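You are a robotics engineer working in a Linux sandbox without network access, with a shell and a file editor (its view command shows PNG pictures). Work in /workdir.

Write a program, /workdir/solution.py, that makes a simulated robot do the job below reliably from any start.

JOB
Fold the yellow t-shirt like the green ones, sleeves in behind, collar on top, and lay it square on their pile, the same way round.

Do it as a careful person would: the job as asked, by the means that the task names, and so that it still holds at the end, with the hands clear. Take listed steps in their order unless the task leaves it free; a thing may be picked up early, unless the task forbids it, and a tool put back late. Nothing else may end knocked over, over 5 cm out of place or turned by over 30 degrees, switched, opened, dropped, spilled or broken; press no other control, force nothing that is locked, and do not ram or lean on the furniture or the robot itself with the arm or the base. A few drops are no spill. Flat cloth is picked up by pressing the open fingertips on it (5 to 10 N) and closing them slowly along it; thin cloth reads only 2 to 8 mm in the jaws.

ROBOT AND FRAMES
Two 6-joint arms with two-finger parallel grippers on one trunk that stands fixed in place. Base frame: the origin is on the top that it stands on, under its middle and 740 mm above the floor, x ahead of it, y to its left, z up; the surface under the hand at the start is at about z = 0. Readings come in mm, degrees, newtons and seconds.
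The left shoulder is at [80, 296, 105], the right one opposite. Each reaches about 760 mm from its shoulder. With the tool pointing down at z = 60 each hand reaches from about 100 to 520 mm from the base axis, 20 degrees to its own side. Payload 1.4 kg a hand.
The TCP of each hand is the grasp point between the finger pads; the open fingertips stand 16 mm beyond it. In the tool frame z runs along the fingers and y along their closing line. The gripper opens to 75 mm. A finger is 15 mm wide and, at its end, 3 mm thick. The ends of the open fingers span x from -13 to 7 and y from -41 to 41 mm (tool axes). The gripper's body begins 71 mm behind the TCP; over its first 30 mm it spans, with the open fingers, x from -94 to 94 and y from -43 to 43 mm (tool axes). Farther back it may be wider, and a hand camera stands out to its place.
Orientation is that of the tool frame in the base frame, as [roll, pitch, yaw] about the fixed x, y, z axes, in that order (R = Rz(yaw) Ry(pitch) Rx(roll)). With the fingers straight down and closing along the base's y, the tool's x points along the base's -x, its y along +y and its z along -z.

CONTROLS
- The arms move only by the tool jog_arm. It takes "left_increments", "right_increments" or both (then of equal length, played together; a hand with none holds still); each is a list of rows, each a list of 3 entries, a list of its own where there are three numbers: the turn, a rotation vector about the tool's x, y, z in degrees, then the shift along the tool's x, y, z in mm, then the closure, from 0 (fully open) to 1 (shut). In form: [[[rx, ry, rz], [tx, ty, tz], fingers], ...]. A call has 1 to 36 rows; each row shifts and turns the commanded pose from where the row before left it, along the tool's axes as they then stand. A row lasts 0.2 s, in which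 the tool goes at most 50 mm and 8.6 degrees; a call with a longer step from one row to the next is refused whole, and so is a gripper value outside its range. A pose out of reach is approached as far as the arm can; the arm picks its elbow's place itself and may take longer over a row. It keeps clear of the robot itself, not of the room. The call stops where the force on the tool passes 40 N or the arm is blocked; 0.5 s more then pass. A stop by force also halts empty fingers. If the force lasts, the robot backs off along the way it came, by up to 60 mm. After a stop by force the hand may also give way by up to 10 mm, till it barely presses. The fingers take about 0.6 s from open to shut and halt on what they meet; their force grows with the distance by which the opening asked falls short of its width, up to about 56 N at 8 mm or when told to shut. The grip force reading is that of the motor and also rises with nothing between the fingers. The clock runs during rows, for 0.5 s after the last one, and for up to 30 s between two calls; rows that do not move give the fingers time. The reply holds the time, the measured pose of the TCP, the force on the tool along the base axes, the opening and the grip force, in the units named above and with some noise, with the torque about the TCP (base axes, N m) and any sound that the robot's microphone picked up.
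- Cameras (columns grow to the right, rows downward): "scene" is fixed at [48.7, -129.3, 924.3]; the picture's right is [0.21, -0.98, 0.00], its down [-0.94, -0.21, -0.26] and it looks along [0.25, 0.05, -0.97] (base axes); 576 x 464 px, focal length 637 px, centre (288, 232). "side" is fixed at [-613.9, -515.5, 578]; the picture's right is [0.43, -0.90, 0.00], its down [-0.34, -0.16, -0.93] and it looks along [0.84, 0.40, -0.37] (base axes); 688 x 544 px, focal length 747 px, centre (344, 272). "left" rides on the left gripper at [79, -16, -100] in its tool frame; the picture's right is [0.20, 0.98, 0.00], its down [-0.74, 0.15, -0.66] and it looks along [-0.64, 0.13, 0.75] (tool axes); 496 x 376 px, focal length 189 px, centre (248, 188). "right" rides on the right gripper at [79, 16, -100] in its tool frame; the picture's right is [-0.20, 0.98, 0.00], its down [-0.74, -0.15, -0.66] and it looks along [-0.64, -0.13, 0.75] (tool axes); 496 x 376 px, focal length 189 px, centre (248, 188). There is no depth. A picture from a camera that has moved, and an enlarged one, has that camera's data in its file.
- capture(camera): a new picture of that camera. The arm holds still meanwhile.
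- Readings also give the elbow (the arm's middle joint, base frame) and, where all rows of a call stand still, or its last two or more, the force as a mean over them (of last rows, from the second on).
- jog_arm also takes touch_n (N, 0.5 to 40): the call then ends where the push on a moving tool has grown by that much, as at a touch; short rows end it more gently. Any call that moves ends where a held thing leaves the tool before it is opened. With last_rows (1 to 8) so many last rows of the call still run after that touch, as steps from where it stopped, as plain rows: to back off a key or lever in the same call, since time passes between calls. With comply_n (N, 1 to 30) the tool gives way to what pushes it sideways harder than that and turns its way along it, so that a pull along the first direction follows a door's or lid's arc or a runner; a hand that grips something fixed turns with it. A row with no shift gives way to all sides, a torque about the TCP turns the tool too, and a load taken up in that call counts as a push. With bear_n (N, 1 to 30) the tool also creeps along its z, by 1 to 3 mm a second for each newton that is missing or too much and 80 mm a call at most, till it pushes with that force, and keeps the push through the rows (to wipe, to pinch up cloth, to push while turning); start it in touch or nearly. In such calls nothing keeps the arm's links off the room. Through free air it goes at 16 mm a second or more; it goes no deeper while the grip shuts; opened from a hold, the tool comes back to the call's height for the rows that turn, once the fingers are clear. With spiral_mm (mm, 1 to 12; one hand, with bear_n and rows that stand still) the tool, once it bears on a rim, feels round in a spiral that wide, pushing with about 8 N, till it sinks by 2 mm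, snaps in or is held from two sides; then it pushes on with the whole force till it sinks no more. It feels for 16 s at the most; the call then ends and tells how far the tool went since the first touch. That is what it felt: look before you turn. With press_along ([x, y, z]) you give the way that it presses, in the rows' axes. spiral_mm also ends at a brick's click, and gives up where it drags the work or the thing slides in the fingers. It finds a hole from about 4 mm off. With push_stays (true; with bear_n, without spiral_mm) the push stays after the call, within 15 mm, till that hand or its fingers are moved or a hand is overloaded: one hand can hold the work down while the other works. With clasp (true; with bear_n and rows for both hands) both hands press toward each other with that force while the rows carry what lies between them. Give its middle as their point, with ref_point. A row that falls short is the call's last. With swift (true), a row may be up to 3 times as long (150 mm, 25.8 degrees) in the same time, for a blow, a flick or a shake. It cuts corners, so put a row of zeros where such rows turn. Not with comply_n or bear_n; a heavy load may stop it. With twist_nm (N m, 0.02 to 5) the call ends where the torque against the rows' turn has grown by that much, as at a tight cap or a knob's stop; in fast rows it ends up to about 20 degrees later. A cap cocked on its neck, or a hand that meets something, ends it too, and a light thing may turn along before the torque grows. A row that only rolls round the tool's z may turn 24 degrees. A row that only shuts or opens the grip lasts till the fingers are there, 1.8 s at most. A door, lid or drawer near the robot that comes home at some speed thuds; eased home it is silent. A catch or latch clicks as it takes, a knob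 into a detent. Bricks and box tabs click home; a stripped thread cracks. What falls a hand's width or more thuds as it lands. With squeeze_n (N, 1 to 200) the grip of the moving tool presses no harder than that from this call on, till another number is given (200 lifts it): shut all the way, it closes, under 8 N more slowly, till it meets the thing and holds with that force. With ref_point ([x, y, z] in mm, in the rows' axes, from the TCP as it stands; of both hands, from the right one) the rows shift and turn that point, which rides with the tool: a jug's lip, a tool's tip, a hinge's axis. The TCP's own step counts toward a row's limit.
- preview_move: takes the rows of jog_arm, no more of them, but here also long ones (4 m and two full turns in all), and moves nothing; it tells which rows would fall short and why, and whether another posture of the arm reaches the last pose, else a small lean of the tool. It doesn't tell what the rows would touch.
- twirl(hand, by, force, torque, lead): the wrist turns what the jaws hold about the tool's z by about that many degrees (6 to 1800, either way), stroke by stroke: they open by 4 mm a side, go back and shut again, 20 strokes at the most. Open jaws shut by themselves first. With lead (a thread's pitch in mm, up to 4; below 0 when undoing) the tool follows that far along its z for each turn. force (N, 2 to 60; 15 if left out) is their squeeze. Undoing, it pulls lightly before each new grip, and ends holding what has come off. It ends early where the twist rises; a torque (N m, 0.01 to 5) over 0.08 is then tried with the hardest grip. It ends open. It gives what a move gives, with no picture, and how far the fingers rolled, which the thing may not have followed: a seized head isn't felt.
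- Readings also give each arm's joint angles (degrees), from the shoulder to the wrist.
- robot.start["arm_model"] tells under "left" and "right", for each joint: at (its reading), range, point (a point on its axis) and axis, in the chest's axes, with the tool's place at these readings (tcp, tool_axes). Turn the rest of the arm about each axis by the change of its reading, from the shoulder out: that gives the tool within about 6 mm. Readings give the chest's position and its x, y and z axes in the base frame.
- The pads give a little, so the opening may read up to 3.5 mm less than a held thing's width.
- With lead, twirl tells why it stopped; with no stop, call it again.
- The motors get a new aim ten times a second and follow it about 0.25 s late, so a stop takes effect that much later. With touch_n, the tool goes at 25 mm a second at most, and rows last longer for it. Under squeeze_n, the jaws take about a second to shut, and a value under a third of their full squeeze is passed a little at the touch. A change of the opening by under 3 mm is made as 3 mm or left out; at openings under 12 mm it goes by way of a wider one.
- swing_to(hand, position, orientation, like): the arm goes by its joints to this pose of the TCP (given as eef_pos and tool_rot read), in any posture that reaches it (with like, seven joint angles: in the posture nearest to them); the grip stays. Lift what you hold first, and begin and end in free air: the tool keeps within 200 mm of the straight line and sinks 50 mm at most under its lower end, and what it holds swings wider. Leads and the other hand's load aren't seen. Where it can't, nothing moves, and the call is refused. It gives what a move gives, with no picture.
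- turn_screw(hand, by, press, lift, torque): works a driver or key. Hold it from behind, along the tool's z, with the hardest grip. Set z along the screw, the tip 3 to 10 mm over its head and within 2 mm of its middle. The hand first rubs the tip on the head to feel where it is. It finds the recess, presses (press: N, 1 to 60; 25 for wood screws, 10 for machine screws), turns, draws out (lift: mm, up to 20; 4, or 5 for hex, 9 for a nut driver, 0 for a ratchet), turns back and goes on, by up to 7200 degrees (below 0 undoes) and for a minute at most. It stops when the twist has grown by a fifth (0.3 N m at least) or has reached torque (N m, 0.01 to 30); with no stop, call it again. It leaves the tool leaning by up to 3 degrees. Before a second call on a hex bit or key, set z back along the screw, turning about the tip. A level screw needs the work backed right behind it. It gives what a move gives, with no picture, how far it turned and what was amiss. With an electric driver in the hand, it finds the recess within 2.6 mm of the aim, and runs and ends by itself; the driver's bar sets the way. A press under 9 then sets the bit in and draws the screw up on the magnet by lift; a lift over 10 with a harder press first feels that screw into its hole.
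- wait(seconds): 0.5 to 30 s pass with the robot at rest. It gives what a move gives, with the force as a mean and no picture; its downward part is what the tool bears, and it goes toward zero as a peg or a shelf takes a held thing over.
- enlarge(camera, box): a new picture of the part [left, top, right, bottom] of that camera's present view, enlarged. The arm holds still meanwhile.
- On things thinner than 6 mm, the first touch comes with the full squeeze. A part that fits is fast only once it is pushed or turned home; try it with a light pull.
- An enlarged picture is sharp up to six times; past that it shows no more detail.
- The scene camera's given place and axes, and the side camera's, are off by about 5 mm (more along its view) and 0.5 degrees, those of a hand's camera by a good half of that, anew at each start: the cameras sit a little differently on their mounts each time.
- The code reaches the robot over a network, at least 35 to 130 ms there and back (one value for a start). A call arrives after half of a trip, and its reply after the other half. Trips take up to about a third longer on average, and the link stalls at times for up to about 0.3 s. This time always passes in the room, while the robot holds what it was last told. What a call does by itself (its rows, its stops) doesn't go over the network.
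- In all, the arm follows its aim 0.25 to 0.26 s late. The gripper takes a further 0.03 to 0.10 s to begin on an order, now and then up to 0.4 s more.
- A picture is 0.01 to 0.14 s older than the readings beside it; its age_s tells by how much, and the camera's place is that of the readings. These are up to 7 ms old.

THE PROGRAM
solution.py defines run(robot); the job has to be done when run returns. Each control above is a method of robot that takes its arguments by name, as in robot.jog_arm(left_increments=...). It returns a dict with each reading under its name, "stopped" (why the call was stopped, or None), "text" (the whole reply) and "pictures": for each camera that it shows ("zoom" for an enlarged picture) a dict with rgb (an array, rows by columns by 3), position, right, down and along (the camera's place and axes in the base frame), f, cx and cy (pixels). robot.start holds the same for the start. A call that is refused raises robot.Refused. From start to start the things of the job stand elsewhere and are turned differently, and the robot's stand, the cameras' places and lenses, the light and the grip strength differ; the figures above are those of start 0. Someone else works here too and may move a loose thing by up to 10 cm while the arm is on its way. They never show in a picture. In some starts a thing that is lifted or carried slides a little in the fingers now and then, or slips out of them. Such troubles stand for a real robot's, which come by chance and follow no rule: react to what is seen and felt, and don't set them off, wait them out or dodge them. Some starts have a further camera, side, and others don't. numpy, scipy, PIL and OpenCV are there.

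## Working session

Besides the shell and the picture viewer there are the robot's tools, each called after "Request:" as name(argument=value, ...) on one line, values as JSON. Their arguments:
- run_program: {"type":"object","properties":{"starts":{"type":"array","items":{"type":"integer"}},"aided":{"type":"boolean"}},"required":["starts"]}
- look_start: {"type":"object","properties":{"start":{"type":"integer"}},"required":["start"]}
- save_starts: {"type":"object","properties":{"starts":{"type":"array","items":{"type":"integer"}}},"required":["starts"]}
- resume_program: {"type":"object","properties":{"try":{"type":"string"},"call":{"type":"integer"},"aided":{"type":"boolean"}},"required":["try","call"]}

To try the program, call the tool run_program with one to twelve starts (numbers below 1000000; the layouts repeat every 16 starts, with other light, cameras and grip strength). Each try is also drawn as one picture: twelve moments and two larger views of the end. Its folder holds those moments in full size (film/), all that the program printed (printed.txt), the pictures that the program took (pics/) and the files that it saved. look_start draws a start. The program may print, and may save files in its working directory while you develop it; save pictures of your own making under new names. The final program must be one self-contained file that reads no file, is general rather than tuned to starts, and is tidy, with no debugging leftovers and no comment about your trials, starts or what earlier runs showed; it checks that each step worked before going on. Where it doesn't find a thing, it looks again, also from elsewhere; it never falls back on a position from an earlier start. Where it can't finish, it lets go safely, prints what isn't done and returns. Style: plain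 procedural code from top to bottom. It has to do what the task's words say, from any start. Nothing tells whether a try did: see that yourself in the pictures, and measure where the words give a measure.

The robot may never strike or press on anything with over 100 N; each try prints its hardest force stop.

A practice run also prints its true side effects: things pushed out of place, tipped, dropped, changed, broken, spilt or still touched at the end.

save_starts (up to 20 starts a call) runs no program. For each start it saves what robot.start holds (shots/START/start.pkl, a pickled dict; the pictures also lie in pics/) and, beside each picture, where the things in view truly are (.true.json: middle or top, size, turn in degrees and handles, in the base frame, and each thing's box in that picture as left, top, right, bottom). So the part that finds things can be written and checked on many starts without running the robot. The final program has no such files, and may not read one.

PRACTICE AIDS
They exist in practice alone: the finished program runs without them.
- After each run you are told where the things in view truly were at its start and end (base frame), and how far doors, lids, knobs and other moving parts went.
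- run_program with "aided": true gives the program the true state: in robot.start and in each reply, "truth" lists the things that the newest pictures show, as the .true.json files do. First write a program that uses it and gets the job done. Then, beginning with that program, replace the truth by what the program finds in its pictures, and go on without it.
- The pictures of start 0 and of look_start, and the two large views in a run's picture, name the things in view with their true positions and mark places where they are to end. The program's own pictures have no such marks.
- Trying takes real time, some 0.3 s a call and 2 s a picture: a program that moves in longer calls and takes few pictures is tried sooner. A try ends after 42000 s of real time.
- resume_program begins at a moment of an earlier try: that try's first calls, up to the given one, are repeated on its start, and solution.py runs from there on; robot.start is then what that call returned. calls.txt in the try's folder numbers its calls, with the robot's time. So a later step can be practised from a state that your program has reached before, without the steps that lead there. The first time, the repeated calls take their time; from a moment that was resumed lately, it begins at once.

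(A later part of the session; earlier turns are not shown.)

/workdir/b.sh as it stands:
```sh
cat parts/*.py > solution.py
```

```bash
cd /workdir; cat parts/50_spread.py parts/60_fold.py
```

```text
# ---------------------------------------------------------------- spreading the shirt out
# The shirt is laid face down between the robot and the wall, with its hem toward the wall.

OUT = room["wall"][0][:2]
ALONG = -left_of(OUT)
MIDDLE, HEM, HEM_SPAN = 213.0, 430.0, 282.0
PATIENCE = 1200.0


def spot(along, out):
    return along * ALONG + out * OUT


def scene_picture(robot):
    reply = robot.capture(camera="scene")
    told(reply)  # DEV
    return remounted(reply["pictures"]["scene"], room["scene error"])


def look(robot):
    """The yellow shirt as it lies; if the scene camera misses it, the right hand's camera looks round."""
    shirt = shirt_in(scene_picture(robot))
    if shirt is None:
        let_go(robot)
        shirt = shirt_in(scene_picture(robot))
    for along in (MIDDLE, MIDDLE + 250.0, MIDDLE - 200.0):
        if shirt is None:
            shirt = shirt_in(look_from(robot, view_of(spot(along, 200.0))))
    if shirt is None:
        raise Unfinished("the yellow t-shirt can't be seen")
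    return shirt


def face_up(shirt):
    return len(shirt["print"]) * CELL ** 2 > 300.0


def end_of(shirt, way):
    """The shirt's farthest end in a direction."""
    return shirt["points"][np.argmax(shirt["points"] @ way)]


def far_end(shirt, hold):
    """Of the ends that lie far from where the shirt was drawn to, the one most to the left."""
    distances = np.linalg.norm(shirt["outline"] - hold, axis=1)
    ends = shirt["outline"][(distances == ndimage.maximum_filter1d(distances, 21, mode="wrap")) & (distances > 0.78 * distances.max())]
    return ends[np.argmax(ends @ left_of(shirt["points"].mean(0) - hold))]


def by_hands(a, b):
    """Two places, each with the hand that is to take it."""
    return dict(zip(SIDE, sorted((a, b), key=lambda place: -place[1])))


def open_hem(shirt):
    """The hem's corners (hand -> corner) and the way from them to the collar, if the hem lies open; else None."""
    found, offsets = [], np.arange(-110.0, 111.0, 10.0)
    for turn in np.arange(-180.0, 180.0, 15.0):
        a, b = (end_of(shirt, toward(heading(OUT) + turn + k)) for k in (39.0, -39.0))
        if not 255.0 < np.linalg.norm(b - a) < 345.0:
            continue
        middle, axis = 0.5 * (a + b), -left_of(unit(b - a))
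        edge = edges_along(shirt["points"], middle, -left_of(axis), offsets)[:, 0]
        askew = np.abs(edges_along(shirt["points"], middle, axis, [50.0, 90.0, 130.0]) - [-153.0, 153.0])
        square = abs(turn) < 50.0 and (askew < 45.0).all() and shirt["area"] > 85000.0
        if (np.abs(edge) < 35.0).all() and (square or np.abs(edge).mean() < 18.0 and stitched(shirt, middle, axis, offsets, edge)):
            cost = np.abs(edge).mean() + 0.1 * min(abs(turn), 90.0) + (0.5 * askew.mean() if square else 130.0 - 0.25 * np.linalg.norm(b - a))
            found.append((cost, by_hands(a, b), axis))
    return min(found, key=lambda f: f[0])[1:] if found else None


def lies_flat(shirt):
    """The body's frame if the shirt lies spread out and face down where it can be folded, else None."""
    if shirt["area"] < 127000.0 or face_up(shirt):
        return None
    body = body_frame(shirt, -OUT)
    widths = np.diff(edges_along(shirt["points"], body["hem"], body["axis"], np.arange(40.0, 230.0, 20.0)))
    log("  flat", round(shirt["area"] / 1e3), round(body["width"]), round(body["length"]), np.abs(widths - body["width"]).max().round(), (body["hem"] @ np.array([ALONG, OUT]).T).round(), round(heading(-body["axis"])))  # DEV
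    in_place = abs(body["hem"] @ ALONG - MIDDLE) < 30.0 and abs(body["hem"] @ OUT - HEM) < 28.0 and -body["axis"] @ OUT > 0.985
    whole = 308.0 < body["width"] < 340.0 and 405.0 < body["length"] < 450.0 and (np.abs(widths - body["width"]) < 24.0).all()
    return body if in_place and whole else None


def take_ends(robot, shirt, ends):
    """Pinches the shirt just inside ends of it (hand -> end). False if a hand gets no hold.

    A hand that has caught several layers takes only the upper one instead, farther in."""
    inward = {h: unit(shirt["points"][np.linalg.norm(shirt["points"] - end, axis=1) < 60.0].mean(0) - end) for h, end in ends.items()}
    grips = grips_for({h: (end + 22.0 * inward[h], heading(inward[h]), 90.0) for h, end in ends.items()})
    if take_hold(robot, grips, inward) is None:
        return False
    thick = {h: changed(g, g[:2] + 18.0 * inward[h]) for h, g in grips.items() if last[h + "_finger_gap"] > 3.3}
    if thick:
        log("  THICK", list(thick))  # DEV
        let_go(robot, gap=36.0, hands=list(thick), stay=True)
    return not thick or take_hold(robot, thick, inward, gap=28.0) is not None


def take_loose_end(robot, shirt):
    """Pinches the loose end that lies over a heap at its deepest notch: lightly, and deeper if the hand stays empty.

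    One finger is set well past the end, so that it gathers the end instead of sliding over it."""
    sides = spatial.ConvexHull(shirt["outline"]).equations
    depths = -(shirt["outline"] @ sides[:, :2].T + sides[:, 2])
    notch = np.argmax(depths.min(1))
    inward = -sides[np.argmin(depths[notch]), :2]
    line = -left_of(toward(facing("right", shirt["outline"][notch])))
    for depth, past, z in ((15.0, 13.0, 17.0), (12.0, 18.0, 12.0), (12.0, 13.0, 6.0)):
        xy = shirt["outline"][notch] + depth * inward + np.copysign(past, line @ inward) * line
        grips = grips_for({"right": (xy, heading(line), 45.0)}, z)
        if grips and pinch(robot, grips, {"right": inward}, gap=62.0, clear=60.0, press=False) and holds("right"):
            if move(robot, {"right": [changed(aim["right"], z=90.0)]}) and holds("right"):
                return True
        let_go(robot, gap=40.0, hands=["right"], stay=True)
    return False


def draw_out(robot):
    """Hangs the shirt from the right hand and lays it down long, so that its far end lies before the left hand."""
    ways = [(aim["right"][:2], max(aim["right"][2], 120.0)), (spot(235.0, 174.0), 420.0), (spot(172.0, 253.0), 510.0),
            (spot(95.0, 360.0), 490.0), (spot(371.0, -21.0), 25.0)]
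    return carry(robot, {"right": [held_at("right", xy, z) for xy, z in ways]}, 260.0)


def lay_by_diagonal(robot, shirt, way):
    """Draws a crumpled shirt out by one end after another, each time by the one that hung lowest, until it lies
    at its full length. Then it is hung between these two ends and laid down. It is first taken at its end toward way."""
    ends = [end_of(shirt, toward(heading(way) + turn)) for turn in (0.0, -60.0, 60.0, -120.0, 180.0)]
    for draws_left in (2, 1, 0):
        if not holds("right"):
            if not any(take_ends(robot, shirt, {"right": end}) for end in ends) or not draw_out(robot):
                return
            shirt = look(robot)
        lengths = np.linalg.norm(shirt["outline"] - aim["right"][:2], axis=1)
        ends = [shirt["outline"][np.argmax(lengths)]]
        log("  drawn", last["time"], round(lengths.max()))  # DEV
        if lengths.max() > 412.0 or not draws_left:
            return lay_by_ends(robot, shirt, {"left": ends[0]})
        let_go(robot, hands=["right"], stay=True)


def span():
    return np.linalg.norm(measured("left")[:2] - measured("right")[:2])


def abreast(width, *places):
    """Routes that keep the hands side by side, a width apart, through places (way out from the robot, height)."""
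    return leaned_apart({h: [held_at(h, spot(MIDDLE - 0.5 * s * width, out), z) for out, z in places] for h, s in SIDE.items()})


def swung_round(routes):
    """The routes with a way into them on which the hands swing round each other instead of closing in."""
    now, then = (np.array([poses[hand][:3] for hand in SIDE]) for poses in (aim, {h: route[0] for h, route in routes.items()}))
    lines = [(ends[0] - ends[1])[:2] for ends in (now, then)]
    lead = {hand: [] for hand in SIDE}
    for s in (0.2, 0.45, 0.7):
        middle = (1.0 - s) * now.mean(0) + s * then.mean(0)
        half = 0.5 * np.linalg.norm(lines, axis=1) @ [1.0 - s, s] * toward(heading(lines[0]) + s * wrap(heading(lines[1]) - heading(lines[0])))
        for hand, side in SIDE.items():
            lead[hand].append(held_at(hand, middle[:2] + side * half, middle[2]))
    return {hand: poses + routes[hand] for hand, poses in leaned_apart(lead).items()}


def lay_by_ends(robot, shirt, ends):
    """Takes ends of the shirt (hand -> end), hangs it taut between the hands and lays it down toward the robot."""
    if not take_ends(robot, shirt, ends):
        return
    width = np.clip(span() - 20.0, 220.0, 410.0)
    if not carry(robot, swung_round(abreast(width, (275.0, 300.0), (400.0, 380.0), (420.0, 360.0))), 240.0, rest=2):
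        return
    lag = width - span()
    while width < 400.0 and width - span() < lag + 16.0:
        width += 20.0
        if not carry(robot, abreast(width, (420.0, 360.0)), 120.0):
            return
        log("  widen", round(width), round(span()))  # DEV
    width = min(width, span() + lag)
    routes = abreast(width, (395.0, 340.0))
    if carry(robot, {h: routes[h] + end for h, end in abreast(width - 20.0, (115.0, 22.0)).items()}, 260.0):
        let_go(robot)


def lay_by_hem(robot, corners, axis):
    """Hangs the shirt from its hem's corners (hand -> corner) and lays it down away from the robot."""
    inward = {h: unit(unit(corners[OTHER[h]] - corners[h]) + axis) for h in SIDE}
    held = take_hold(robot, grips_for({h: (corners[h] + 22.0 * inward[h], heading(axis), 90.0) for h in SIDE}), inward)
    if held is None:
        return
    if not carry(robot, swung_round(abreast(HEM_SPAN, (250.0, 400.0), (75.0, 480.0))), 260.0, rest=2):
        return
    routes = abreast(HEM_SPAN, (HEM - 420.0, 450.0), (HEM - 36.0, 48.0), (HEM - 16.0, 12.0))
    for hand, route in routes.items():
        hold = held[hand][0]
        for pose in route[1:]:
            pose[2] += hold[2] + max(droop_of(hand, pose) - droop_of(hand, hold), 0.0)
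    if carry(robot, routes, 260.0):
        let_go(robot, {hand: 8.0 * OUT - 12.0 * side * ALONG for hand, side in SIDE.items()})


def next_ends(shirt, lay):
    """The two ends by which a shirt that lies partly open is to be hung after a lay of some kind.

    The sleeves are sought, since the hem falls open below them."""
    left, right = (end_of(shirt, -side * ALONG - 0.4 * OUT) for side in SIDE.values())
    if lay == "hem":
        return {"left": left, "right": right}
    if lay == "side":
        return by_hands(end_of(shirt, OUT + 0.45 * ALONG), end_of(shirt, 0.5 * ALONG - OUT))
    apex = end_of(shirt, OUT)
    near, far = sorted((left, right), key=lambda end: np.linalg.norm(end - apex))
    return by_hands(apex, near if lay != "diagonal" and np.linalg.norm(near - apex) > 245.0 else far)


def spread_out(robot):
    """Brings the shirt to lie flat and face down. Returns how it is seen and its body's frame.

    If it comes to lie face up, it is laid down by its left side; taking it by the sleeves from there turns it over."""
    lays = ["none"]
    while last["time"] < PATIENCE:
        shirt = look(robot)
        body = lies_flat(shirt)
        log("LOOK", last["time"], "area", round(shirt["area"] / 1e3), "print", len(shirt["print"]), lays)  # DEV
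        if body:
            return shirt, body
        stuck = lays.count("hem") - lays.count("side") > 3
        hem = None if holds("right") or stuck or lays[-1] == "side" or lays[-2:] == ["hem", "hem"] else open_hem(shirt)
        if lays[-1] == "hem" and face_up(shirt) and shirt["area"] > 100000.0:
            lays.append("side")
            lay_by_ends(robot, shirt, {"left": end_of(shirt, OUT - ALONG), "right": end_of(shirt, -ALONG - 0.4 * OUT)})
        elif hem:
            lays.append("hem")
            lay_by_hem(robot, *hem)
        elif len(lays) > 1 and not stuck and lays.count("ends") < (5 if shirt["area"] > 90000.0 else 2) and shirt["area"] > 60000.0:
            lay_by_ends(robot, shirt, next_ends(shirt, lays[-1]))
            lays.append("ends")
        elif shirt["area"] < 34000.0 and len(lays) < 3 and not face_up(shirt) and not holds("right") and take_loose_end(robot, shirt):
            lays.append("diagonal")
            if draw_out(robot):
                shirt = look(robot)
                lay_by_ends(robot, shirt, {"left": far_end(shirt, aim["right"][:2])})
        else:
            lay_by_diagonal(robot, shirt, OUT if lays[-1] == "diagonal" else -OUT if lays[-1] == "hem" else ALONG)
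            lays = ["none", "drawn", "diagonal"]
        let_go(robot)
    raise Unfinished("the t-shirt would not spread out flat")


# ---------------------------------------------------------------- folding
# The shirt lies face down. Its sides are folded in with their sleeves, and its shoulders are then laid on its hem.

SHORT = 20.0
FLIP_SPIN = {"left": 70.0, "right": -65.0}


def crease_at(stations):
    """How far from the middle line the sides are folded: the hem stays wider than the shoulders that are to lie on it."""
    return 92.0 - 0.026 * stations


def places_on(body, stations, offsets):
    """Places at stations along the body's middle line and offsets to the left of it."""
    return body["hem"] + np.stack(np.broadcast_arrays(stations, offsets), -1) @ frame_of(body["axis"])


def side_edge(shirt, body, side, stations):
    """How far from the body's middle line the cloth ends on one side (1 left of the axis, -1 right)."""
    return np.nan_to_num(side * edges_along(shirt["points"], body["hem"], body["axis"], stations)[:, int(side > 0)])


def hem_edge(shirt, body, offset):
    """The station at which the cloth begins, at an offset to the left of the body's middle line."""
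    starts = edges_along(shirt["points"], body["hem"], -left_of(body["axis"]), np.array([-6.0, 0.0, 6.0]) - offset)[:, 0]
    return np.median(np.nan_to_num(starts))


def near_hem(shirt, body, side):
    """The place on one side's edge that lies a finger's width from the hem, more at a far reach: its station and its offset."""
    offset = side_edge(shirt, body, side, [28.0])[0]
    station = np.clip(hem_edge(shirt, body, side * (offset - 20.0)) + 18.0, 5.0, 60.0)
    station += droop_of("left", places_on(body, station, side * (offset - 20.0)))
    return station, side_edge(shirt, body, side, [station])[0]


def on_sleeve(shirt, body, side):
    """The place on one sleeve's edge by which it takes the shoulder along: its station and its offset."""
    stations = np.arange(275.0, 345.0, 5.0)
    offsets = side_edge(shirt, body, side, stations)
    near_mast = np.maximum(140.0 - np.linalg.norm(places_on(body, stations, side * (offsets - 10.0)), axis=1), 0.0)
    best = np.argmax(offsets + 0.6 * stations - 5.0 * near_mast)
    return stations[best], offsets[best]


def followed(body, side, before, after):
    """The body's frame, turned about the collar as far as a fold on one side has dragged the edge on the other."""
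    stations, out = np.arange(20.0, 230.0, 10.0), -side * left_of(body["axis"])
    edge = places_on(body, stations, -side * side_edge(before, body, -side, stations))
    shifts = reach_past(after, edge, out) / (1.0 - stations / 460.0)
    hem = body["hem"] + (np.nanmedian(shifts) if np.isfinite(shifts).sum() > 3 else 0.0) * out
    return {**body, "hem": hem, "axis": unit(places_on(body, 460.0, 0.0) - hem)}


def draw_to_crease(robot, before, body, side, places):
    """Draws a held flap on until its fold lies on the crease; each hand minds the part of it that is nearest."""
    stations, out = np.arange(20.0, 380.0, 10.0), side * left_of(body["axis"])
    for first in (True, False, False):
        shirt = shirt_in(scene_picture(robot), least=0.05)
        past = np.full(len(stations), np.nan)
        if shirt:
            past = reach_past(shirt, places_on(followed(body, side, before, shirt), stations, side * crease_at(stations)), out)
        more = {}
        for hand, (station, _) in places.items():
            mine = np.isfinite(past) & (np.abs(stations - station - 20.0) < 85.0)
            more[hand] = np.clip(1.8 * np.median(past[mine]), -8.0, 36.0) if mine.sum() > 2 else SHORT * first
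        log("  past", last["time"], np.nan_to_num(past[::2], nan=99).round().astype(int).tolist(), np.round(list(more.values())))  # DEV
        if not first and max(more.values()) < 8.0:
            break
        if not carry(robot, {h: [changed(aim[h], aim[h][:2] - more[h] * out, aim[h][2] - 8.0 * first)] for h in places}, 80.0, rest=1):
            return False
    return True


def to_fold_in(shirt, body, side):
    """The places on one side's edge by which it has to be folded in: hand -> (station, offset)."""
    stations = np.arange(15.0, body["length"] - 30.0, 5.0)
    offsets = side_edge(shirt, body, side, stations)
    excess = offsets - crease_at(stations)
    log("STRIP", last["time"], side, offsets[::4].round().astype(int).tolist(), excess.max().round())  # DEV
    if np.percentile(excess, 30.0) > 40.0:
        return {"left": near_hem(shirt, body, side), "right": on_sleeve(shirt, body, side)}
    k = np.argmax(excess)
    return {"left" if stations[k] < 200.0 else "right": (stations[k], offsets[k])} if excess[k] > 20.0 else {}


def fold_in(robot, shirt, body, side, places):
    """Folds one side's edge in over the back. places: hand -> (station, offset) on that edge.

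    A sleeve that is held low is also drawn toward the hem, which brings its shoulder in."""
    out = side * left_of(body["axis"])
    wishes = {h: (places_on(body, station, side * (offset - 20.0)), heading(out), 30.0) for h, (station, offset) in places.items()}
    held = take_hold(robot, grips_for(wishes), {hand: -out for hand in places}, dict.fromkeys(places, 20.0))
    if held is None:
        return
    routes = {}
    for hand, (station, offset) in places.items():
        hold, depth = held[hand]
        beyond, sleeve = offset - crease_at(station), station > 260.0
        step = -max(2.0 * (beyond - depth) - SHORT * (1.8 if sleeve else 1.0), beyond + 4.0) * out
        routes[hand] = arc(hand, hold, step - sleeve * 0.3 * max(340.0 - station, 0.0) * body["axis"], 22.0 if sleeve else 18.0, 0.42, 30.0)
    if carry(robot, routes, 140.0) and draw_to_crease(robot, shirt, body, side, places):
        let_go(robot, {hand: -18.0 * out for hand in places}, gap=20.0)


def fold_sides(robot, shirt, body):
    """Folds both sides with their sleeves in behind. Returns the strip as it is seen and its frame, or None if it is not straight."""
    for folds_left in range(5, -1, -1):
        side, places = max(((side, to_fold_in(shirt, body, side)) for side in (-1.0, 1.0)), key=lambda wish: len(wish[1]))
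        if not places or not folds_left:
            break
        fold_in(robot, shirt, body, side, places)
        before, shirt = shirt, look(robot)
        body = followed(body, side, before, shirt)
    stations = np.arange(200.0, 370.0, 10.0)
    width = np.median(side_edge(shirt, body, -1.0, stations) + side_edge(shirt, body, 1.0, stations))
    return (shirt, body) if not places and width > FOLDED[1] - 38.0 else None


def corner_ways(axis, degrees):
    """For each hand the way out of its corner of the collar's end, so far round from the axis toward that hand."""
    aside = -np.sign(left_of(axis) @ ALONG) * left_of(axis)
    return {hand: toward(degrees) @ [axis, side * aside] for hand, side in SIDE.items()}


def take_corners(robot, corners, ways, depths, lean=0.0, least=0.0, aside=0.0):
    """Pinches two corners (hand -> corner), each along its way out; the left hand makes room for the right.

    With the hands leaned outward, their outer fingers scoop up the lowest layer too."""
    held = {}
    for hand in SIDE:
        grips = grips_for({hand: (corners[hand] - depths[hand] * ways[hand], heading(ways[hand]), 0.0)}, 2.0)
        grips = grips and {hand: within_reach(hand, tipped(hand, grips[hand], ways[hand], lean))[0]}
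        hold = take_hold(robot, grips, {hand: -ways[hand]}, {hand: depths[hand]}, depths[hand] + 16.0, least, aside)
        if hold is None:
            return None
        held[hand] = hold[hand][0]
        if hand == "left" and not carry(robot, {hand: [changed(held[hand], z=20.0, tilt=50.0, lean=-8.0)]}, 200.0):
            return None
    return held


def fold_over(robot, strip, body):
    """Lifts the strip by its shoulders, which draws the hem within easy reach, and lays them on the hem's corners.

    Returns for each hand the place on its side's edge that lies a finger's width from the hem; None if it has failed."""
    axis, across = body["axis"], left_of(body["axis"])
    corners = {hand: end_of(strip, way) for hand, way in corner_ways(axis, 65.0).items()}
    held = take_corners(robot, {h: corners[h] + 10.0 * (axis + s * across) for h, s in SIDE.items()}, corner_ways(axis, 45.0), dict.fromkeys(SIDE, 28.0), 6.0, 2.4)
    if held is None:
        return None

    def routes_by(*steps):
        return leaned_apart({h: [carried(h, hold, hold[:2] + step - 3.0 * SIDE[h] * across, z, turn=share * FLIP_SPIN[h]) for step, z, share in steps]
                             for h, hold in held.items()})

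    if not carry(robot, routes_by((0.0, 40.0, 0.0), (10.0 * axis, 120.0, 0.25), (10.0 * axis, 200.0, 0.45)), 170.0):
        return None
    show("  lifted")  # DEV
    shirt = shirt_in(scene_picture(robot), least=0.05) or strip
    lower = {"hem": places_on(body, np.mean([hem_edge(shirt, body, offset) for offset in (-45.0, 0.0, 45.0)]), 0.0), "axis": axis}
    stations = np.arange(15.0, 70.0, 10.0)
    middle = 0.5 * np.median(side_edge(shirt, lower, 1.0, stations) - side_edge(shirt, lower, -1.0, stations))
    step = places_on(lower, -3.0, middle + 6.0) - np.mean(list(corners.values()), axis=0)
    hems = {h: places_on(lower, *np.multiply(near_hem(shirt, lower, -s), [1.0, -s])) for h, s in SIDE.items()}
    log("HALF", last["time"], round(lower["hem"] @ OUT), round(middle), (frame_of(axis) @ step).round(), [((c - body["hem"]) @ frame_of(axis).T).round() for c in corners.values()], [((v[:2] - body["hem"]) @ frame_of(axis).T).round() for v in held.values()], [near_hem(shirt, lower, s) for s in (-1., 1.)])  # DEV
    laying = ((170.0, 200.0, 0.55), (85.0, 135.0, 0.8), (25.0, 70.0, 1.0), (0.0, 36.0, 1.0))
    if not set_down(robot, routes_by(*[(step + back * axis, z, share) for back, z, share in laying]), 170.0):
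        return None
    show("  half")  # DEV
    let_go(robot, {hand: 26.0 * way for hand, way in corner_ways(-axis, 35.0).items()}, gap=20.0)
    return hems


def is_neat(box):
    """Whether a shirt that lies folded on the table is of about the right size and square."""
    return (np.abs(box["size"] - FOLDED + [8.0, 4.0]) < [24.0, 26.0]).all() and box["fill"] > 0.88 and box["out"] < 20.0


def fold_up(robot, shirt, body):
    """Folds the flat shirt. Returns how it is seen then, with its box and its hem's corners; None if it is not neat."""
    strip = fold_sides(robot, shirt, body)
    if strip is None:
        return None
    shirt, body = strip
    for _ in range(2):
        hems = fold_over(robot, shirt, body)
        shirt = look(robot)
        box = box_of(shirt, -body["axis"])
        boxed(box)  # DEV
        if box["size"][0] < body["length"] - 30.0:
            break
    return {**shirt, **box, "hems": hems} if hems and is_neat(box) else None
```

```bash
cd /workdir; cat parts/65_slide.py parts/70_stack.py parts/80_job.py
```

```text
# ---------------------------------------------------------------- bringing the pile within reach
# A pile that stands too far off for the left hand is slid nearer with two fingertips, and put back afterwards.
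# It runs straight when it is pushed square to an edge, or by a corner along its diagonal.

FAR, NEAR = 792.0, 752.0


def left_reach(middle, axis):
    """How far the left hand has to reach to lay a shirt on a pile that stands so."""
    return max(reach("left", middle + np.array(place) @ frame_of(axis)) for place in ((-105.0, 62.0), (75.0, 62.0)))


def push_for(middle, axis, step, lead):
    """How to slide a pile by a step, with the fingertips leading by about so many degrees: a cost and the first touch."""
    way, frame = unit(step), frame_of(axis)
    beside, line = np.outer([27.0, -27.0], left_of(way)), frame @ way + 1e-6
    a, b = middle + beside + np.outer(((-0.5 * np.sign(line) * FOLDED - beside @ frame.T) / line).max(1), way)
    leads, rolls, flips = np.array([(k, roll, flip) for k in np.arange(-35.0, 26.0, 5.0) for roll in np.arange(-18.0, 19.0, 3.0) for flip in (0.0, 180.0)]).T
    turns = Rot.from_euler("ZXY", np.stack([np.full(len(leads), heading(a - b) - 90.0), rolls, -leads], 1), degrees=True)
    axes = (turns * Rot.from_rotvec(np.outer(flips, UP), degrees=True)).as_matrix() @ DOWN
    poses = [pose_of("right", np.array([*(0.5 * (a + b) + shift), 20.0]), axes, max(opening(np.linalg.norm(a - b)), 0.0))
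             for shift in (-10.0 * way, -55.0 * way, step)]
    cost = np.abs(lead - leads) + 0.15 * np.minimum(leads + 15.0, 0.0) ** 2 + 0.25 * rolls ** 2 + 0.02 * np.abs(poses[0][:, 5])
    cost -= 20.0 * np.minimum(np.min([slack("right", some) for some in poses], axis=0), 0.0)
    return cost.min(), poses[0][np.argmin(cost)]


def steps_home(pile, home):
    """The two pushes, square to its edges, that bring the pile to its home, in their better order; and their cost."""
    steps = [way * ((home - pile["middle"]) @ way) for way in frame_of(pile["axis"])]
    steps = [step for step in steps if np.linalg.norm(step) > 14.0]
    orders = [(sum(push_for(pile["middle"] + sum(order[:k]), pile["axis"], step, 15.0)[0] for k, step in enumerate(order)), order)
              for order in (steps, steps[::-1])]
    return min(orders, key=lambda order: order[0])


def step_nearer(pile):
    """The step that brings the pile within the left hand's reach: along its diagonal, or else across, which shears it more."""
    middle, axis, found = pile["middle"], pile["axis"], []
    for degrees, cost in ((36.0, 0.0), (90.0, 150.0)):
        way = toward(heading(axis) + degrees)
        step = way * next((k for k in np.arange(20.0, 250.0, 10.0) if left_reach(middle + k * way, axis) < NEAR), 250.0)
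        cost += push_for(middle, axis, step, 5.0)[0] + 3.0 * steps_home({**pile, "middle": middle + step}, middle)[0]
        found.append((cost + 0.5 * np.linalg.norm(step), step))
    return min(found, key=lambda f: f[0])[1]


def slide_pile(robot, middle, axis, step, lead):
    """Slides the pile by a step and returns where that has put its middle.

    The fingertips feel for the table and then keep just above it, at the lowest shirt."""
    touch = push_for(middle, axis, step, lead)[1]
    axes, way = axes_of("right", touch)[0], unit(step)
    front = max(22.0 * axes[:2, 2] @ way / axes[2, 2], 0.0)
    run_up, length = front + 32.0, np.linalg.norm(step) - front

    def at(along, z, lag=0.0):
        xy = touch[:2] + along * way
        return pose_of("right", np.array([*xy, z + droop_of("right", xy)]) + lag, axes, touch[6])

    if not move(robot, {"right": route_to("right", at(-run_up, 40.0), 130.0)}, speed=300.0):
        return middle
    lag = np.append(0.5 * (aim["right"] - measured("right"))[:2], 0.0)
    move(robot, {"right": [at(-run_up, -10.0, lag)]}, speed=50.0)
    show("  felt", ["right"])  # DEV
    height, lag[2] = min(measured("right")[2] - at(-run_up, 0.0)[2], 10.0) + 3.0, 2.0
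    stations = np.linspace(15.0 - run_up, length, int((length + run_up) / 20.0) + 1)
    for along in [-run_up, *stations]:
        if not move(robot, {"right": [at(along, height, lag)]}, speed=120.0):
            break
        log("   ", round(along), (measured("right") - at(along, height))[:6].round().astype(int).tolist(), lag.round(), np.round(last["right_force"]))  # DEV
        off = (at(along, height) - measured("right"))[:3]
        lag = np.clip(lag + 0.6 * off + min(off[2] + 2.0, 0.0) * UP, -22.0, 22.0)
    along = (measured("right") - touch)[:2] @ way
    log("  slid", round(along + front), "of", round(length + front), "front", round(front), "lead", round(-np.degrees(np.arctan(axes[:2, 2] @ way / axes[2, 2]))), measured("right")[:3].round())  # DEV
    move(robot, {"right": [at(along - 25.0, 30.0), at(along - 25.0, 130.0)]})
    return middle + max(along + front, 0.0) * way


# ---------------------------------------------------------------- onto the pile
# The folded shirt is hung by the corners of its collar's end and laid on the pile, crease first.

CORNER = 80.0
STRETCH = {"left": np.array([-4.0, 9.0]), "right": np.array([5.0, -9.0])}
TURNING_RADIUS = 80.0
SIDE_SEEN = 7.0
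NOT_SQUARE = "the t-shirt does not lie square on the pile"


def view_of(xy, radius=165.0):
    """The pose from which the right hand's camera sees all round a place, as straight from above as it can."""
    steps = np.arange(-200.0, 201.0, 40.0)
    ranges = (xy[0] + steps, xy[1] + steps, np.arange(230.0, 451.0, 55.0), np.arange(15.0, 76.0, 15.0), np.arange(-45.0, 46.0, 15.0),
              np.arange(-105.0, 106.0, 35.0), (opening(14.0),))
    poses = np.stack(np.meshgrid(*ranges, indexing="ij"), -1).reshape(-1, 7)
    axes, lens = axes_of("right", poses), room["right lens"]
    rim = np.array([[*(xy + radius * toward(a)), PILE_TOP] for a in np.arange(0.0, 360.0, 30.0)])
    pixels, depth = project(lens, (rim - poses[:, None, :3]) @ axes)
    column, row = np.abs(pixels[..., 0] - lens["cx"]), pixels[..., 1] - lens["cy"]
    seen = (depth > 50.0) & (column < lens["cx"] - 20.0) & (row > 15.0 - lens["cy"]) & (row < np.minimum(1.3 * column - 55.0, 70.0))
    sight = poses[:, :3] + axes @ lens["position"] - [*xy, PILE_TOP]
    cost = 25.0 * (~seen).sum(1) + np.degrees(np.arccos(sight[:, 2] / np.linalg.norm(sight, axis=1)))
    poses = poses[np.argsort(cost + 0.02 * np.abs(poses[:, 5]) + 0.05 * np.abs(poses[:, 4]))[:10000]]
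    return poses[np.argmax(slack("right", poses) >= 4.0)]


def look_from(robot, pose):
    """A picture of the right hand's camera from a pose."""
    move(robot, {"right": route_to("right", pose, 150.0)}, speed=300.0, rest=2)
    reply = robot.capture(camera="right")
    told(reply)  # DEV
    return reply["pictures"]["right"]


def set_right(robot, middle, axis):
    """The pile's middle as the right hand finds it from close above the right corner of its crease, or None."""
    to_middle, found = PILE_CORNER @ frame_of(axis), None
    axes = Rot.from_euler("z", heading(axis) - 90.0, degrees=True).as_matrix() @ DOWN
    for _ in range(3):
        pose = pose_of("right", np.array([*(middle - 0.5 * to_middle), PILE_TOP + 50.0]), axes, opening(14.0))
        corner = pile_corner(look_from(robot, tipped("right", pose, -to_middle, 25.0)), measured("right")[:3], axis)
        log("  corner", corner is not None and (frame_of(axis) @ (corner + to_middle - middle)).round())  # DEV
        if corner is None or np.linalg.norm(corner + to_middle - middle) > 100.0:
            break
        found, guess, middle = corner + to_middle, middle, corner + to_middle
        if np.linalg.norm(found - guess) < 30.0:
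            break
    return found


def find_pile(robot, *guesses):
    """The pile, with the pose from which it was seen from above."""
    for guess in guesses + (spot(590.0, 60.0), spot(600.0, -130.0), spot(600.0, 250.0), spot(400.0, 100.0)):
        for _ in range(3):
            pose = view_of(guess)
            picture, tips = look_from(robot, pose), measured("right")[:3]
            pile = pile_in(picture, tips)
            if pile is None:
                break
            if pile["sure"] and np.linalg.norm(pile["middle"] - guess) < 70.0:
                closer = pile_in(picture, tips, set_right(robot, pile["middle"], pile["axis"]))
                return {**(closer if closer["sure"] else pile), "view": pose}
            guess = pile["middle"]
    raise Unfinished("the pile of green t-shirts can't be seen")


def holds_at(hand, seam, point, axis, slant):
    """Poses that hold a corner of the collar's end while the shirt trails from it at a slant; and their costs.

    seam is the line, in the tool's axes, along which the cloth leaves the fingers; it may bend about this line."""
    poses = np.array([[*point, tilt, lean, 0.0, 1.0] for tilt in np.arange(-20.0, 111.0, 4.0) for lean in np.arange(-12.0, 61.0, 4.0)])
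    down, inward = -np.array([*toward(slant)[1] * axis, toward(slant)[0]]), np.array([*-SIDE[hand] * left_of(axis), 0.0])
    ahead, along = frame_of(toward(CORNER)) @ [down, inward]
    seen = along @ axes_of(hand, poses)
    poses[:, 5] = np.clip(wrap(np.degrees(np.arctan2(seen[:, 1], seen[:, 0])) - heading(seam)), -135.0, 25.0)
    poses = np.vstack([changed(np.zeros(7), spin=roll) + poses for roll in (0.0, 15.0, 30.0)])
    axes = axes_of(hand, poses)
    off = axes @ seam - along
    cost = (off ** 2).sum(1) - axes[:, :, 2] @ (0.5 * ahead - {"left": 0.3, "right": 1.6}[hand] * UP)
    cost -= 3.0 * np.minimum(slack(hand, poses) - 1.0, 0.0)
    best = np.argsort(cost)[np.arange(30) ** 2]
    return poses[best], cost[best]


def best_pair(left, right):
    """Of poses with costs for the left hand and for the right, the best two that keep the arms apart."""
    i, j = np.indices((len(left[0]), len(right[0]))).reshape(2, -1)
    best = np.argmin(left[1][i] + right[1][j] - 0.1 * np.minimum(arms_apart(left[0][i], right[0][j]) - 32.0, 0.0))
    return {"left": left[0][i[best]], "right": right[0][j[best]]}


def laying_routes(held, box, pile):
    """Routes that hang the folded shirt from its collar's end, and lay it on the pile, crease first.

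    The crease is set down a little beyond its place and drawn there, so that the shirt lies taut."""
    axis, middle = pile["axis"], pile["middle"] + 4.0 * left_of(pile["axis"])
    places = {h: frame_of(box["axis"]) @ (hold[:2] - box["middle"]) + STRETCH[h] for h, hold in held.items()}
    length = 0.5 * (box["size"][0] + places["left"][0] + places["right"][0])
    farthest = max(reach("left", middle + (places["left"] - [back, 0.0]) @ frame_of(axis)) for back in (0.0, length))
    beyond = np.array([-12.0, 7.0]) @ frame_of(axis)
    middle = middle - np.clip(farthest - 780.0, 0.0, 14.0) * toward(facing("left", middle))
    turn, low, high = wrap(heading(axis) - heading(box["axis"])), PILE_TOP + 30.0, PILE_TOP + length + 25.0
    ways = corner_ways(box["axis"], CORNER)
    seams = {h: -SIDE[h] * left_of(ways[h]) @ axes_of(h, hold)[0, :2] for h, hold in held.items()}

    def step(at, way, back, z, slant):
        spots = {h: at + (places[h] - [back, 0.0]) @ frame_of(way) for h in SIDE}
        return best_pair(*(holds_at(h, seams[h], [*xy, max(z, low + 0.45 * droop_of(h, xy))], way, slant) for h, xy in spots.items()))

    pairs = [{"left": aim["left"], "right": changed(held["right"], z=24.0)}, step(box["middle"], box["axis"], 35.0, 100.0, 45.0),
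             step(box["middle"], box["axis"], 120.0, 175.0, 0.0)]
    pairs += [step((1.0 - s) * box["middle"] + s * (middle + beyond), toward(heading(box["axis"]) + s * turn), back, high, 0.0)
              for s, back in ((0.0, 150.0), (0.5, 150.0), (1.0, length + 6.0))]
    pairs += [step(middle + share * beyond, axis, share * length, low + rise * (high - low), slant)
              for share, rise, slant in ((1.01, 0.82, 0.0), (0.57, 0.52, 25.0), (0.19, 0.16, 60.0), (0.0, 0.0, 80.0))]
    return {h: [pair[h] for pair in pairs] for h in SIDE}


def take_pack(robot, pack, farther):
    """Pinches the folded shirt at the two corners where its shoulders lie on its hem, with all their layers."""
    axis, ways = pack["axis"], corner_ways(pack["axis"], CORNER)
    frame, corners, depths = {"hem": pack["middle"], "axis": axis}, {}, {}
    for hand, side in SIDE.items():
        hem = frame_of(axis) @ (pack["hems"][hand] - pack["middle"])
        station = np.clip(hem[0] - 3.0, 0.5 * pack["size"][0] - 55.0, 0.5 * pack["size"][0] - 28.0) - farther
        edge = side_edge(pack, frame, side, [station])[0]
        corners[hand], depths[hand] = places_on(frame, station, side * edge), np.clip(edge - side * hem[1] + 32.0, 36.0, 52.0)
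        log("  holds", hand, hem.round(), round(station), round(edge))  # DEV
    return take_corners(robot, corners, ways, depths, 14.0, 3.3, -10.0 * axis)


def lift_pack(robot, pack, pile):
    """Raises the folded shirt by its collar's end. Returns the rest of its way to the pile, or None.

    If its hem stays behind on the table, the shoulders are laid back on it and it is taken anew."""
    for farther in (0.0, 10.0, 20.0):
        held = take_pack(robot, pack, farther)
        routes = held and laying_routes(held, pack, pile)
        if held and carry(robot, {h: route[:3] for h, route in routes.items()}, 200.0):
            seen = shirt_in(scene_picture(robot), least=0.05)
            behind = seen and ((seen["points"] - 0.5 * (held["left"] + held["right"])[:2]) @ pack["axis"]).max()
            show("  raised"); log("  left behind", behind)  # DEV
            if seen is None or behind < 18.0:
                return {h: route[3:] for h, route in routes.items()}
            lows = {h: changed(hold, z=32.0, tilt=routes[h][1][3]) for h, hold in held.items()}
            set_down(robot, {h: [routes[h][1], changed(low, z=50.0), low] for h, low in lows.items()}, 150.0)
            let_go(robot, {h: 22.0 * way for h, way in corner_ways(pack["axis"], CORNER).items()})
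        shirt = look(robot)
        pack = {**pack, **shirt, **box_of(shirt, pack["axis"])}
        boxed(pack)  # DEV
        if not is_neat(pack):
            break
    return None


def lay_on_pile(robot, pack, pile):
    """Carries the folded shirt to the pile and lays it down there. False if the hands lose it or get no hold."""
    routes = lift_pack(robot, pack, pile)
    if routes is None or not carry(robot, {h: route[:3] for h, route in routes.items()}, 200.0, rest=1):
        return False
    show("  hung"); peek(robot)  # DEV
    if not set_down(robot, {h: route[3:] for h, route in routes.items()}, 150.0):
        return False
    show("  laid"); peek(robot)  # DEV
    away = {"left": -40.0 * toward(facing("left", aim["left"])), "right": 14.0 * corner_ways(pile["axis"], CORNER)["right"]}
    let_go(robot, away, gap=28.0, stay=True)
    let_go(robot, hands=["left"])
    return True


def draw_by_edge(robot, at, way, step):
    """Draws a place on the shirt's edge over the pile by a step; way leads out of that edge."""
    grips = grips_for({"right": (at - 26.0 * way, heading(way), 0.0)}, PILE_TOP + 6.0)
    held = take_hold(robot, grips, {"right": -way}, gap=52.0)
    if held is None:
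        return
    hold = held["right"][0]
    if set_down(robot, {"right": [carried("right", hold, hold[:2] + share * step, hold[2] + 18.0) for share in (0.0, 0.7, 1.0)]}, 90.0):
        show("  drawn", ["right"])  # DEV
        let_go(robot, {"right": 6.0 * way}, gap=40.0, hands=["right"], stay=True)


def offset_on(shirt, pile):
    """How far the shirt is shifted along and across the pile, and how far it is turned on it."""
    return frame_of(pile["axis"]) @ (shirt["middle"] - pile["middle"]), wrap(heading(shirt["axis"]) - heading(pile["axis"]))


def square_up(robot, pile):
    """Draws a shirt that lies neatly on the pile, but not square, into place. Returns it as it is seen then, or None.

    It is drawn by the edge that has to lead; a hold beside the middle of that edge turns it too."""
    frame = frame_of(pile["axis"])
    for pulls_left in (3, 2, 1, 0):
        shirt = shirt_on(robot, pile)
        if not pulls_left or fault_of(shirt, pile) != NOT_SQUARE:
            return shirt
        shift, turn = offset_on(shirt, pile)
        if np.abs(shift).max() < 10.0 and abs(turn) < 7.0:
            return shirt
        k = int(abs(shift[0]) < max(abs(shift[1]), 10.0))
        way, length = np.copysign(1.0, -shift[k]) * frame[k], max(abs(shift[k]), 10.0)
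        beside = np.clip(TURNING_RADIUS ** 2 * np.radians(turn) / length, -50.0, 50.0)
        hold = 0.5 * shirt["size"][k] * way + beside * left_of(way)
        log("OFF", last["time"], shift.round(), round(turn), k, round(beside))  # DEV
        draw_by_edge(robot, shirt["middle"] + hold, way, length * (way - beside / TURNING_RADIUS ** 2 * left_of(hold)))


def shirt_on(robot, pile):
    """The yellow shirt with its box, and how far the green shows beyond that, as seen from above the pile; or None."""
    picture = drooped(look_from(robot, pile["view"]), measured("right")[:3], pile["droop"])
    shirt = shirt_in(picture, PILE_TOP + 16.0)
    if shirt is None:
        return None
    box, (colours, shown) = box_of(shirt, pile["axis"]), sample(picture, GRID, PILE_TOP)
    green = GRID[ndimage.binary_opening(np.logical_and(*green_mask(colours, shown & on_table(GRID))))]
    beyond = (np.abs((green - box["middle"]) @ frame_of(box["axis"]).T) - 0.5 * box["size"]).max(1)
    return {**shirt, **box, "green": np.sort(np.append(np.zeros(80), beyond[beyond < 140.0]))[-80]}


def fault_of(shirt, pile, tolerance=24.0):
    """What is wrong with the way the shirt lies on the pile, or None. Its edges may be off the pile's by tolerance."""
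    if shirt is None or np.linalg.norm(shirt["middle"] - pile["middle"]) > 100.0:
        return "the t-shirt is not on the pile"
    (shift, turn), excess = offset_on(shirt, pile), np.abs(shirt["size"] - FOLDED - [0.0, SIDE_SEEN])
    boxed(shirt); log("FINAL", shift.round(), round(turn), shirt["size"].round(), "green", round(shirt["green"]))  # DEV
    to_collar = frame_of(shirt["axis"]) @ (shirt["middle"] - shirt["print"].mean(0)) if face_up(shirt) else np.zeros(2)
    if to_collar[0] < 10.0 or abs(turn) > 20.0:
        return "the t-shirt is not the same way round as the others"
    if (excess > 21.0).any() or shirt["fill"] < 0.86 or shirt["out"] > 16.0 or abs(to_collar[1]) > 24.0:
        return "the t-shirt is not folded neatly to the size of the others"
    if (np.abs(shift) + 0.5 * excess > tolerance).any() or abs(turn) > 0.35 * tolerance:
        return NOT_SQUARE
    return "the green t-shirts show beside the yellow one" if shirt["green"] > 30.0 else None


def take_off(robot, shirt, pile):
    """Lifts the shirt off the pile, as far as it lies on it, and draws it out on the table."""
    local = (shirt["points"] - pile["middle"]) @ frame_of(pile["axis"]).T
    inside = ndimage.binary_erosion(shirt["mask"], iterations=10)[shirt["mask"]]
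    above = inside & (np.abs(local) < 0.5 * FOLDED - 35.0).all(1)
    if above.any():
        xy = shirt["points"][above][np.argmax(local[above] @ [1.0, -1.0])]
        grips = grips_for({"right": (xy, facing("right", xy) + 90.0, 45.0)}, PILE_TOP + 10.0)
        if take_hold(robot, grips, {"right": -pile["axis"]}) and carry(robot, {"right": [held_at("right", xy, 400.0)]}, 200.0):
            draw_out(robot)


def bring_near(robot):
    """Finds the pile and, if the left hand can't reach over it, slides it nearer. Returns it as it stands then."""
    pile = room["pile"] = find_pile(robot, *([room["pile"]["middle"]] if "pile" in room else []))
    room.setdefault("home", pile)
    for _ in range(3):
        if left_reach(pile["middle"], pile["axis"]) > FAR:
            log("STEP", step_nearer(pile).round())  # DEV
            room["pile"] = {**pile, "middle": slide_pile(robot, pile["middle"], pile["axis"], step_nearer(pile), 5.0)}
            pile = room["pile"] = find_pile(robot, room["pile"]["middle"])
    let_go(robot)
    return pile


def from_home():
    return np.linalg.norm(room["pile"]["middle"] - room["home"]["middle"]) if "home" in room else 0.0


def put_back(robot, shirt):
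    """Slides the pile back to where it stood. A shirt that lies neatly on it shows where it gets to, and is returned as seen there."""
    home = room["home"]
    for tolerance in (24.0, 36.0, 42.0):
        if from_home() < tolerance:
            break
        pile, middle, before = room["pile"], room["pile"]["middle"], shirt
        for step in steps_home(pile, home["middle"])[1]:
            log("STEP", step.round())  # DEV
            middle = slide_pile(robot, middle, pile["axis"], step, 20.0)
        room["pile"] = {**home, "middle": middle, "axis": pile["axis"]}
        shirt = before and shirt_on(robot, room["pile"])
        if shirt:
            room["pile"]["middle"] = pile["middle"] + shirt["middle"] - before["middle"]
            room["pile"]["axis"] = toward(heading(pile["axis"]) + heading(shirt["axis"]) - heading(before["axis"]))
        log("BACK", last["time"], (room["pile"]["middle"] - home["middle"]).round())  # DEV
    return shirt


def stack_up(robot, pack):
    """Puts the folded shirt on the pile, and the pile back in its place if it lies well.

    Returns the shirt as it is seen then, and what is wrong with it."""
    pile = bring_near(robot)
    if not lay_on_pile(robot, pack, pile):
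        let_go(robot)
    shirt = square_up(robot, pile)
    fault = fault_of(shirt, pile)
    if fault is None:
        shirt = put_back(robot, shirt)
        fault = fault_of(shirt, room["pile"], 32.0)
    return shirt, fault


# ---------------------------------------------------------------- the job

def get_ready(robot):
    """Takes in how the arms and the cameras stand, and clears the view of the table."""
    last.update(robot.start)
    for hand in SIDE:
        aim[hand] = measured(hand)
    pictures = robot.start["pictures"]
    room["scene error"] = scene_error(pictures["scene"])
    room["side"] = pictures.get("side")  # DEV
    axes, picture = axes_of("right", aim["right"])[0], pictures["right"]
    room["right lens"] = {**picture, "position": (np.asarray(picture["position"], float) - aim["right"][:3]) @ axes,
                          **{k: np.asarray(picture[k], float) @ axes for k in ("right", "down", "along")}}
    let_go(robot)


def do_job(robot):
    """Spreads, folds and stacks the shirt; begins again from the table while the result is not neat."""
    fault = "the t-shirt is not folded"
    while last["time"] < PATIENCE:
        pack = fold_up(robot, *spread_out(robot))
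        if pack is None:
            log("BAD FOLD", last["time"])  # DEV
            continue
        shirt, fault = stack_up(robot, pack)
        log("FAULT", last["time"], fault)  # DEV
        if fault is None:
            return
        if last["time"] > PATIENCE - 250.0:
            break
        if shirt:
            take_off(robot, shirt, room["pile"])
        if not holds("right"):
            let_go(robot)
    raise Unfinished(fault)


def run(robot):
    get_ready(robot)
    try:
        do_job(robot)
        print("The t-shirt lies folded on the pile.")
    except Unfinished as why:
        log("UNFINISHED", why)  # DEV
        print("Not done:", why)
        let_go(robot)
        if "home" in room:
            put_back(robot, None)
    if from_home() > 48.0:
        print("Not done: the pile is not back in its place")
    let_go(robot)
```

```bash
cd /workdir; sh b.sh; python -c "import ast;ast.parse(open('solution.py').read());print('ok')"; cp -r parts parts_044
```

```text
ok
```

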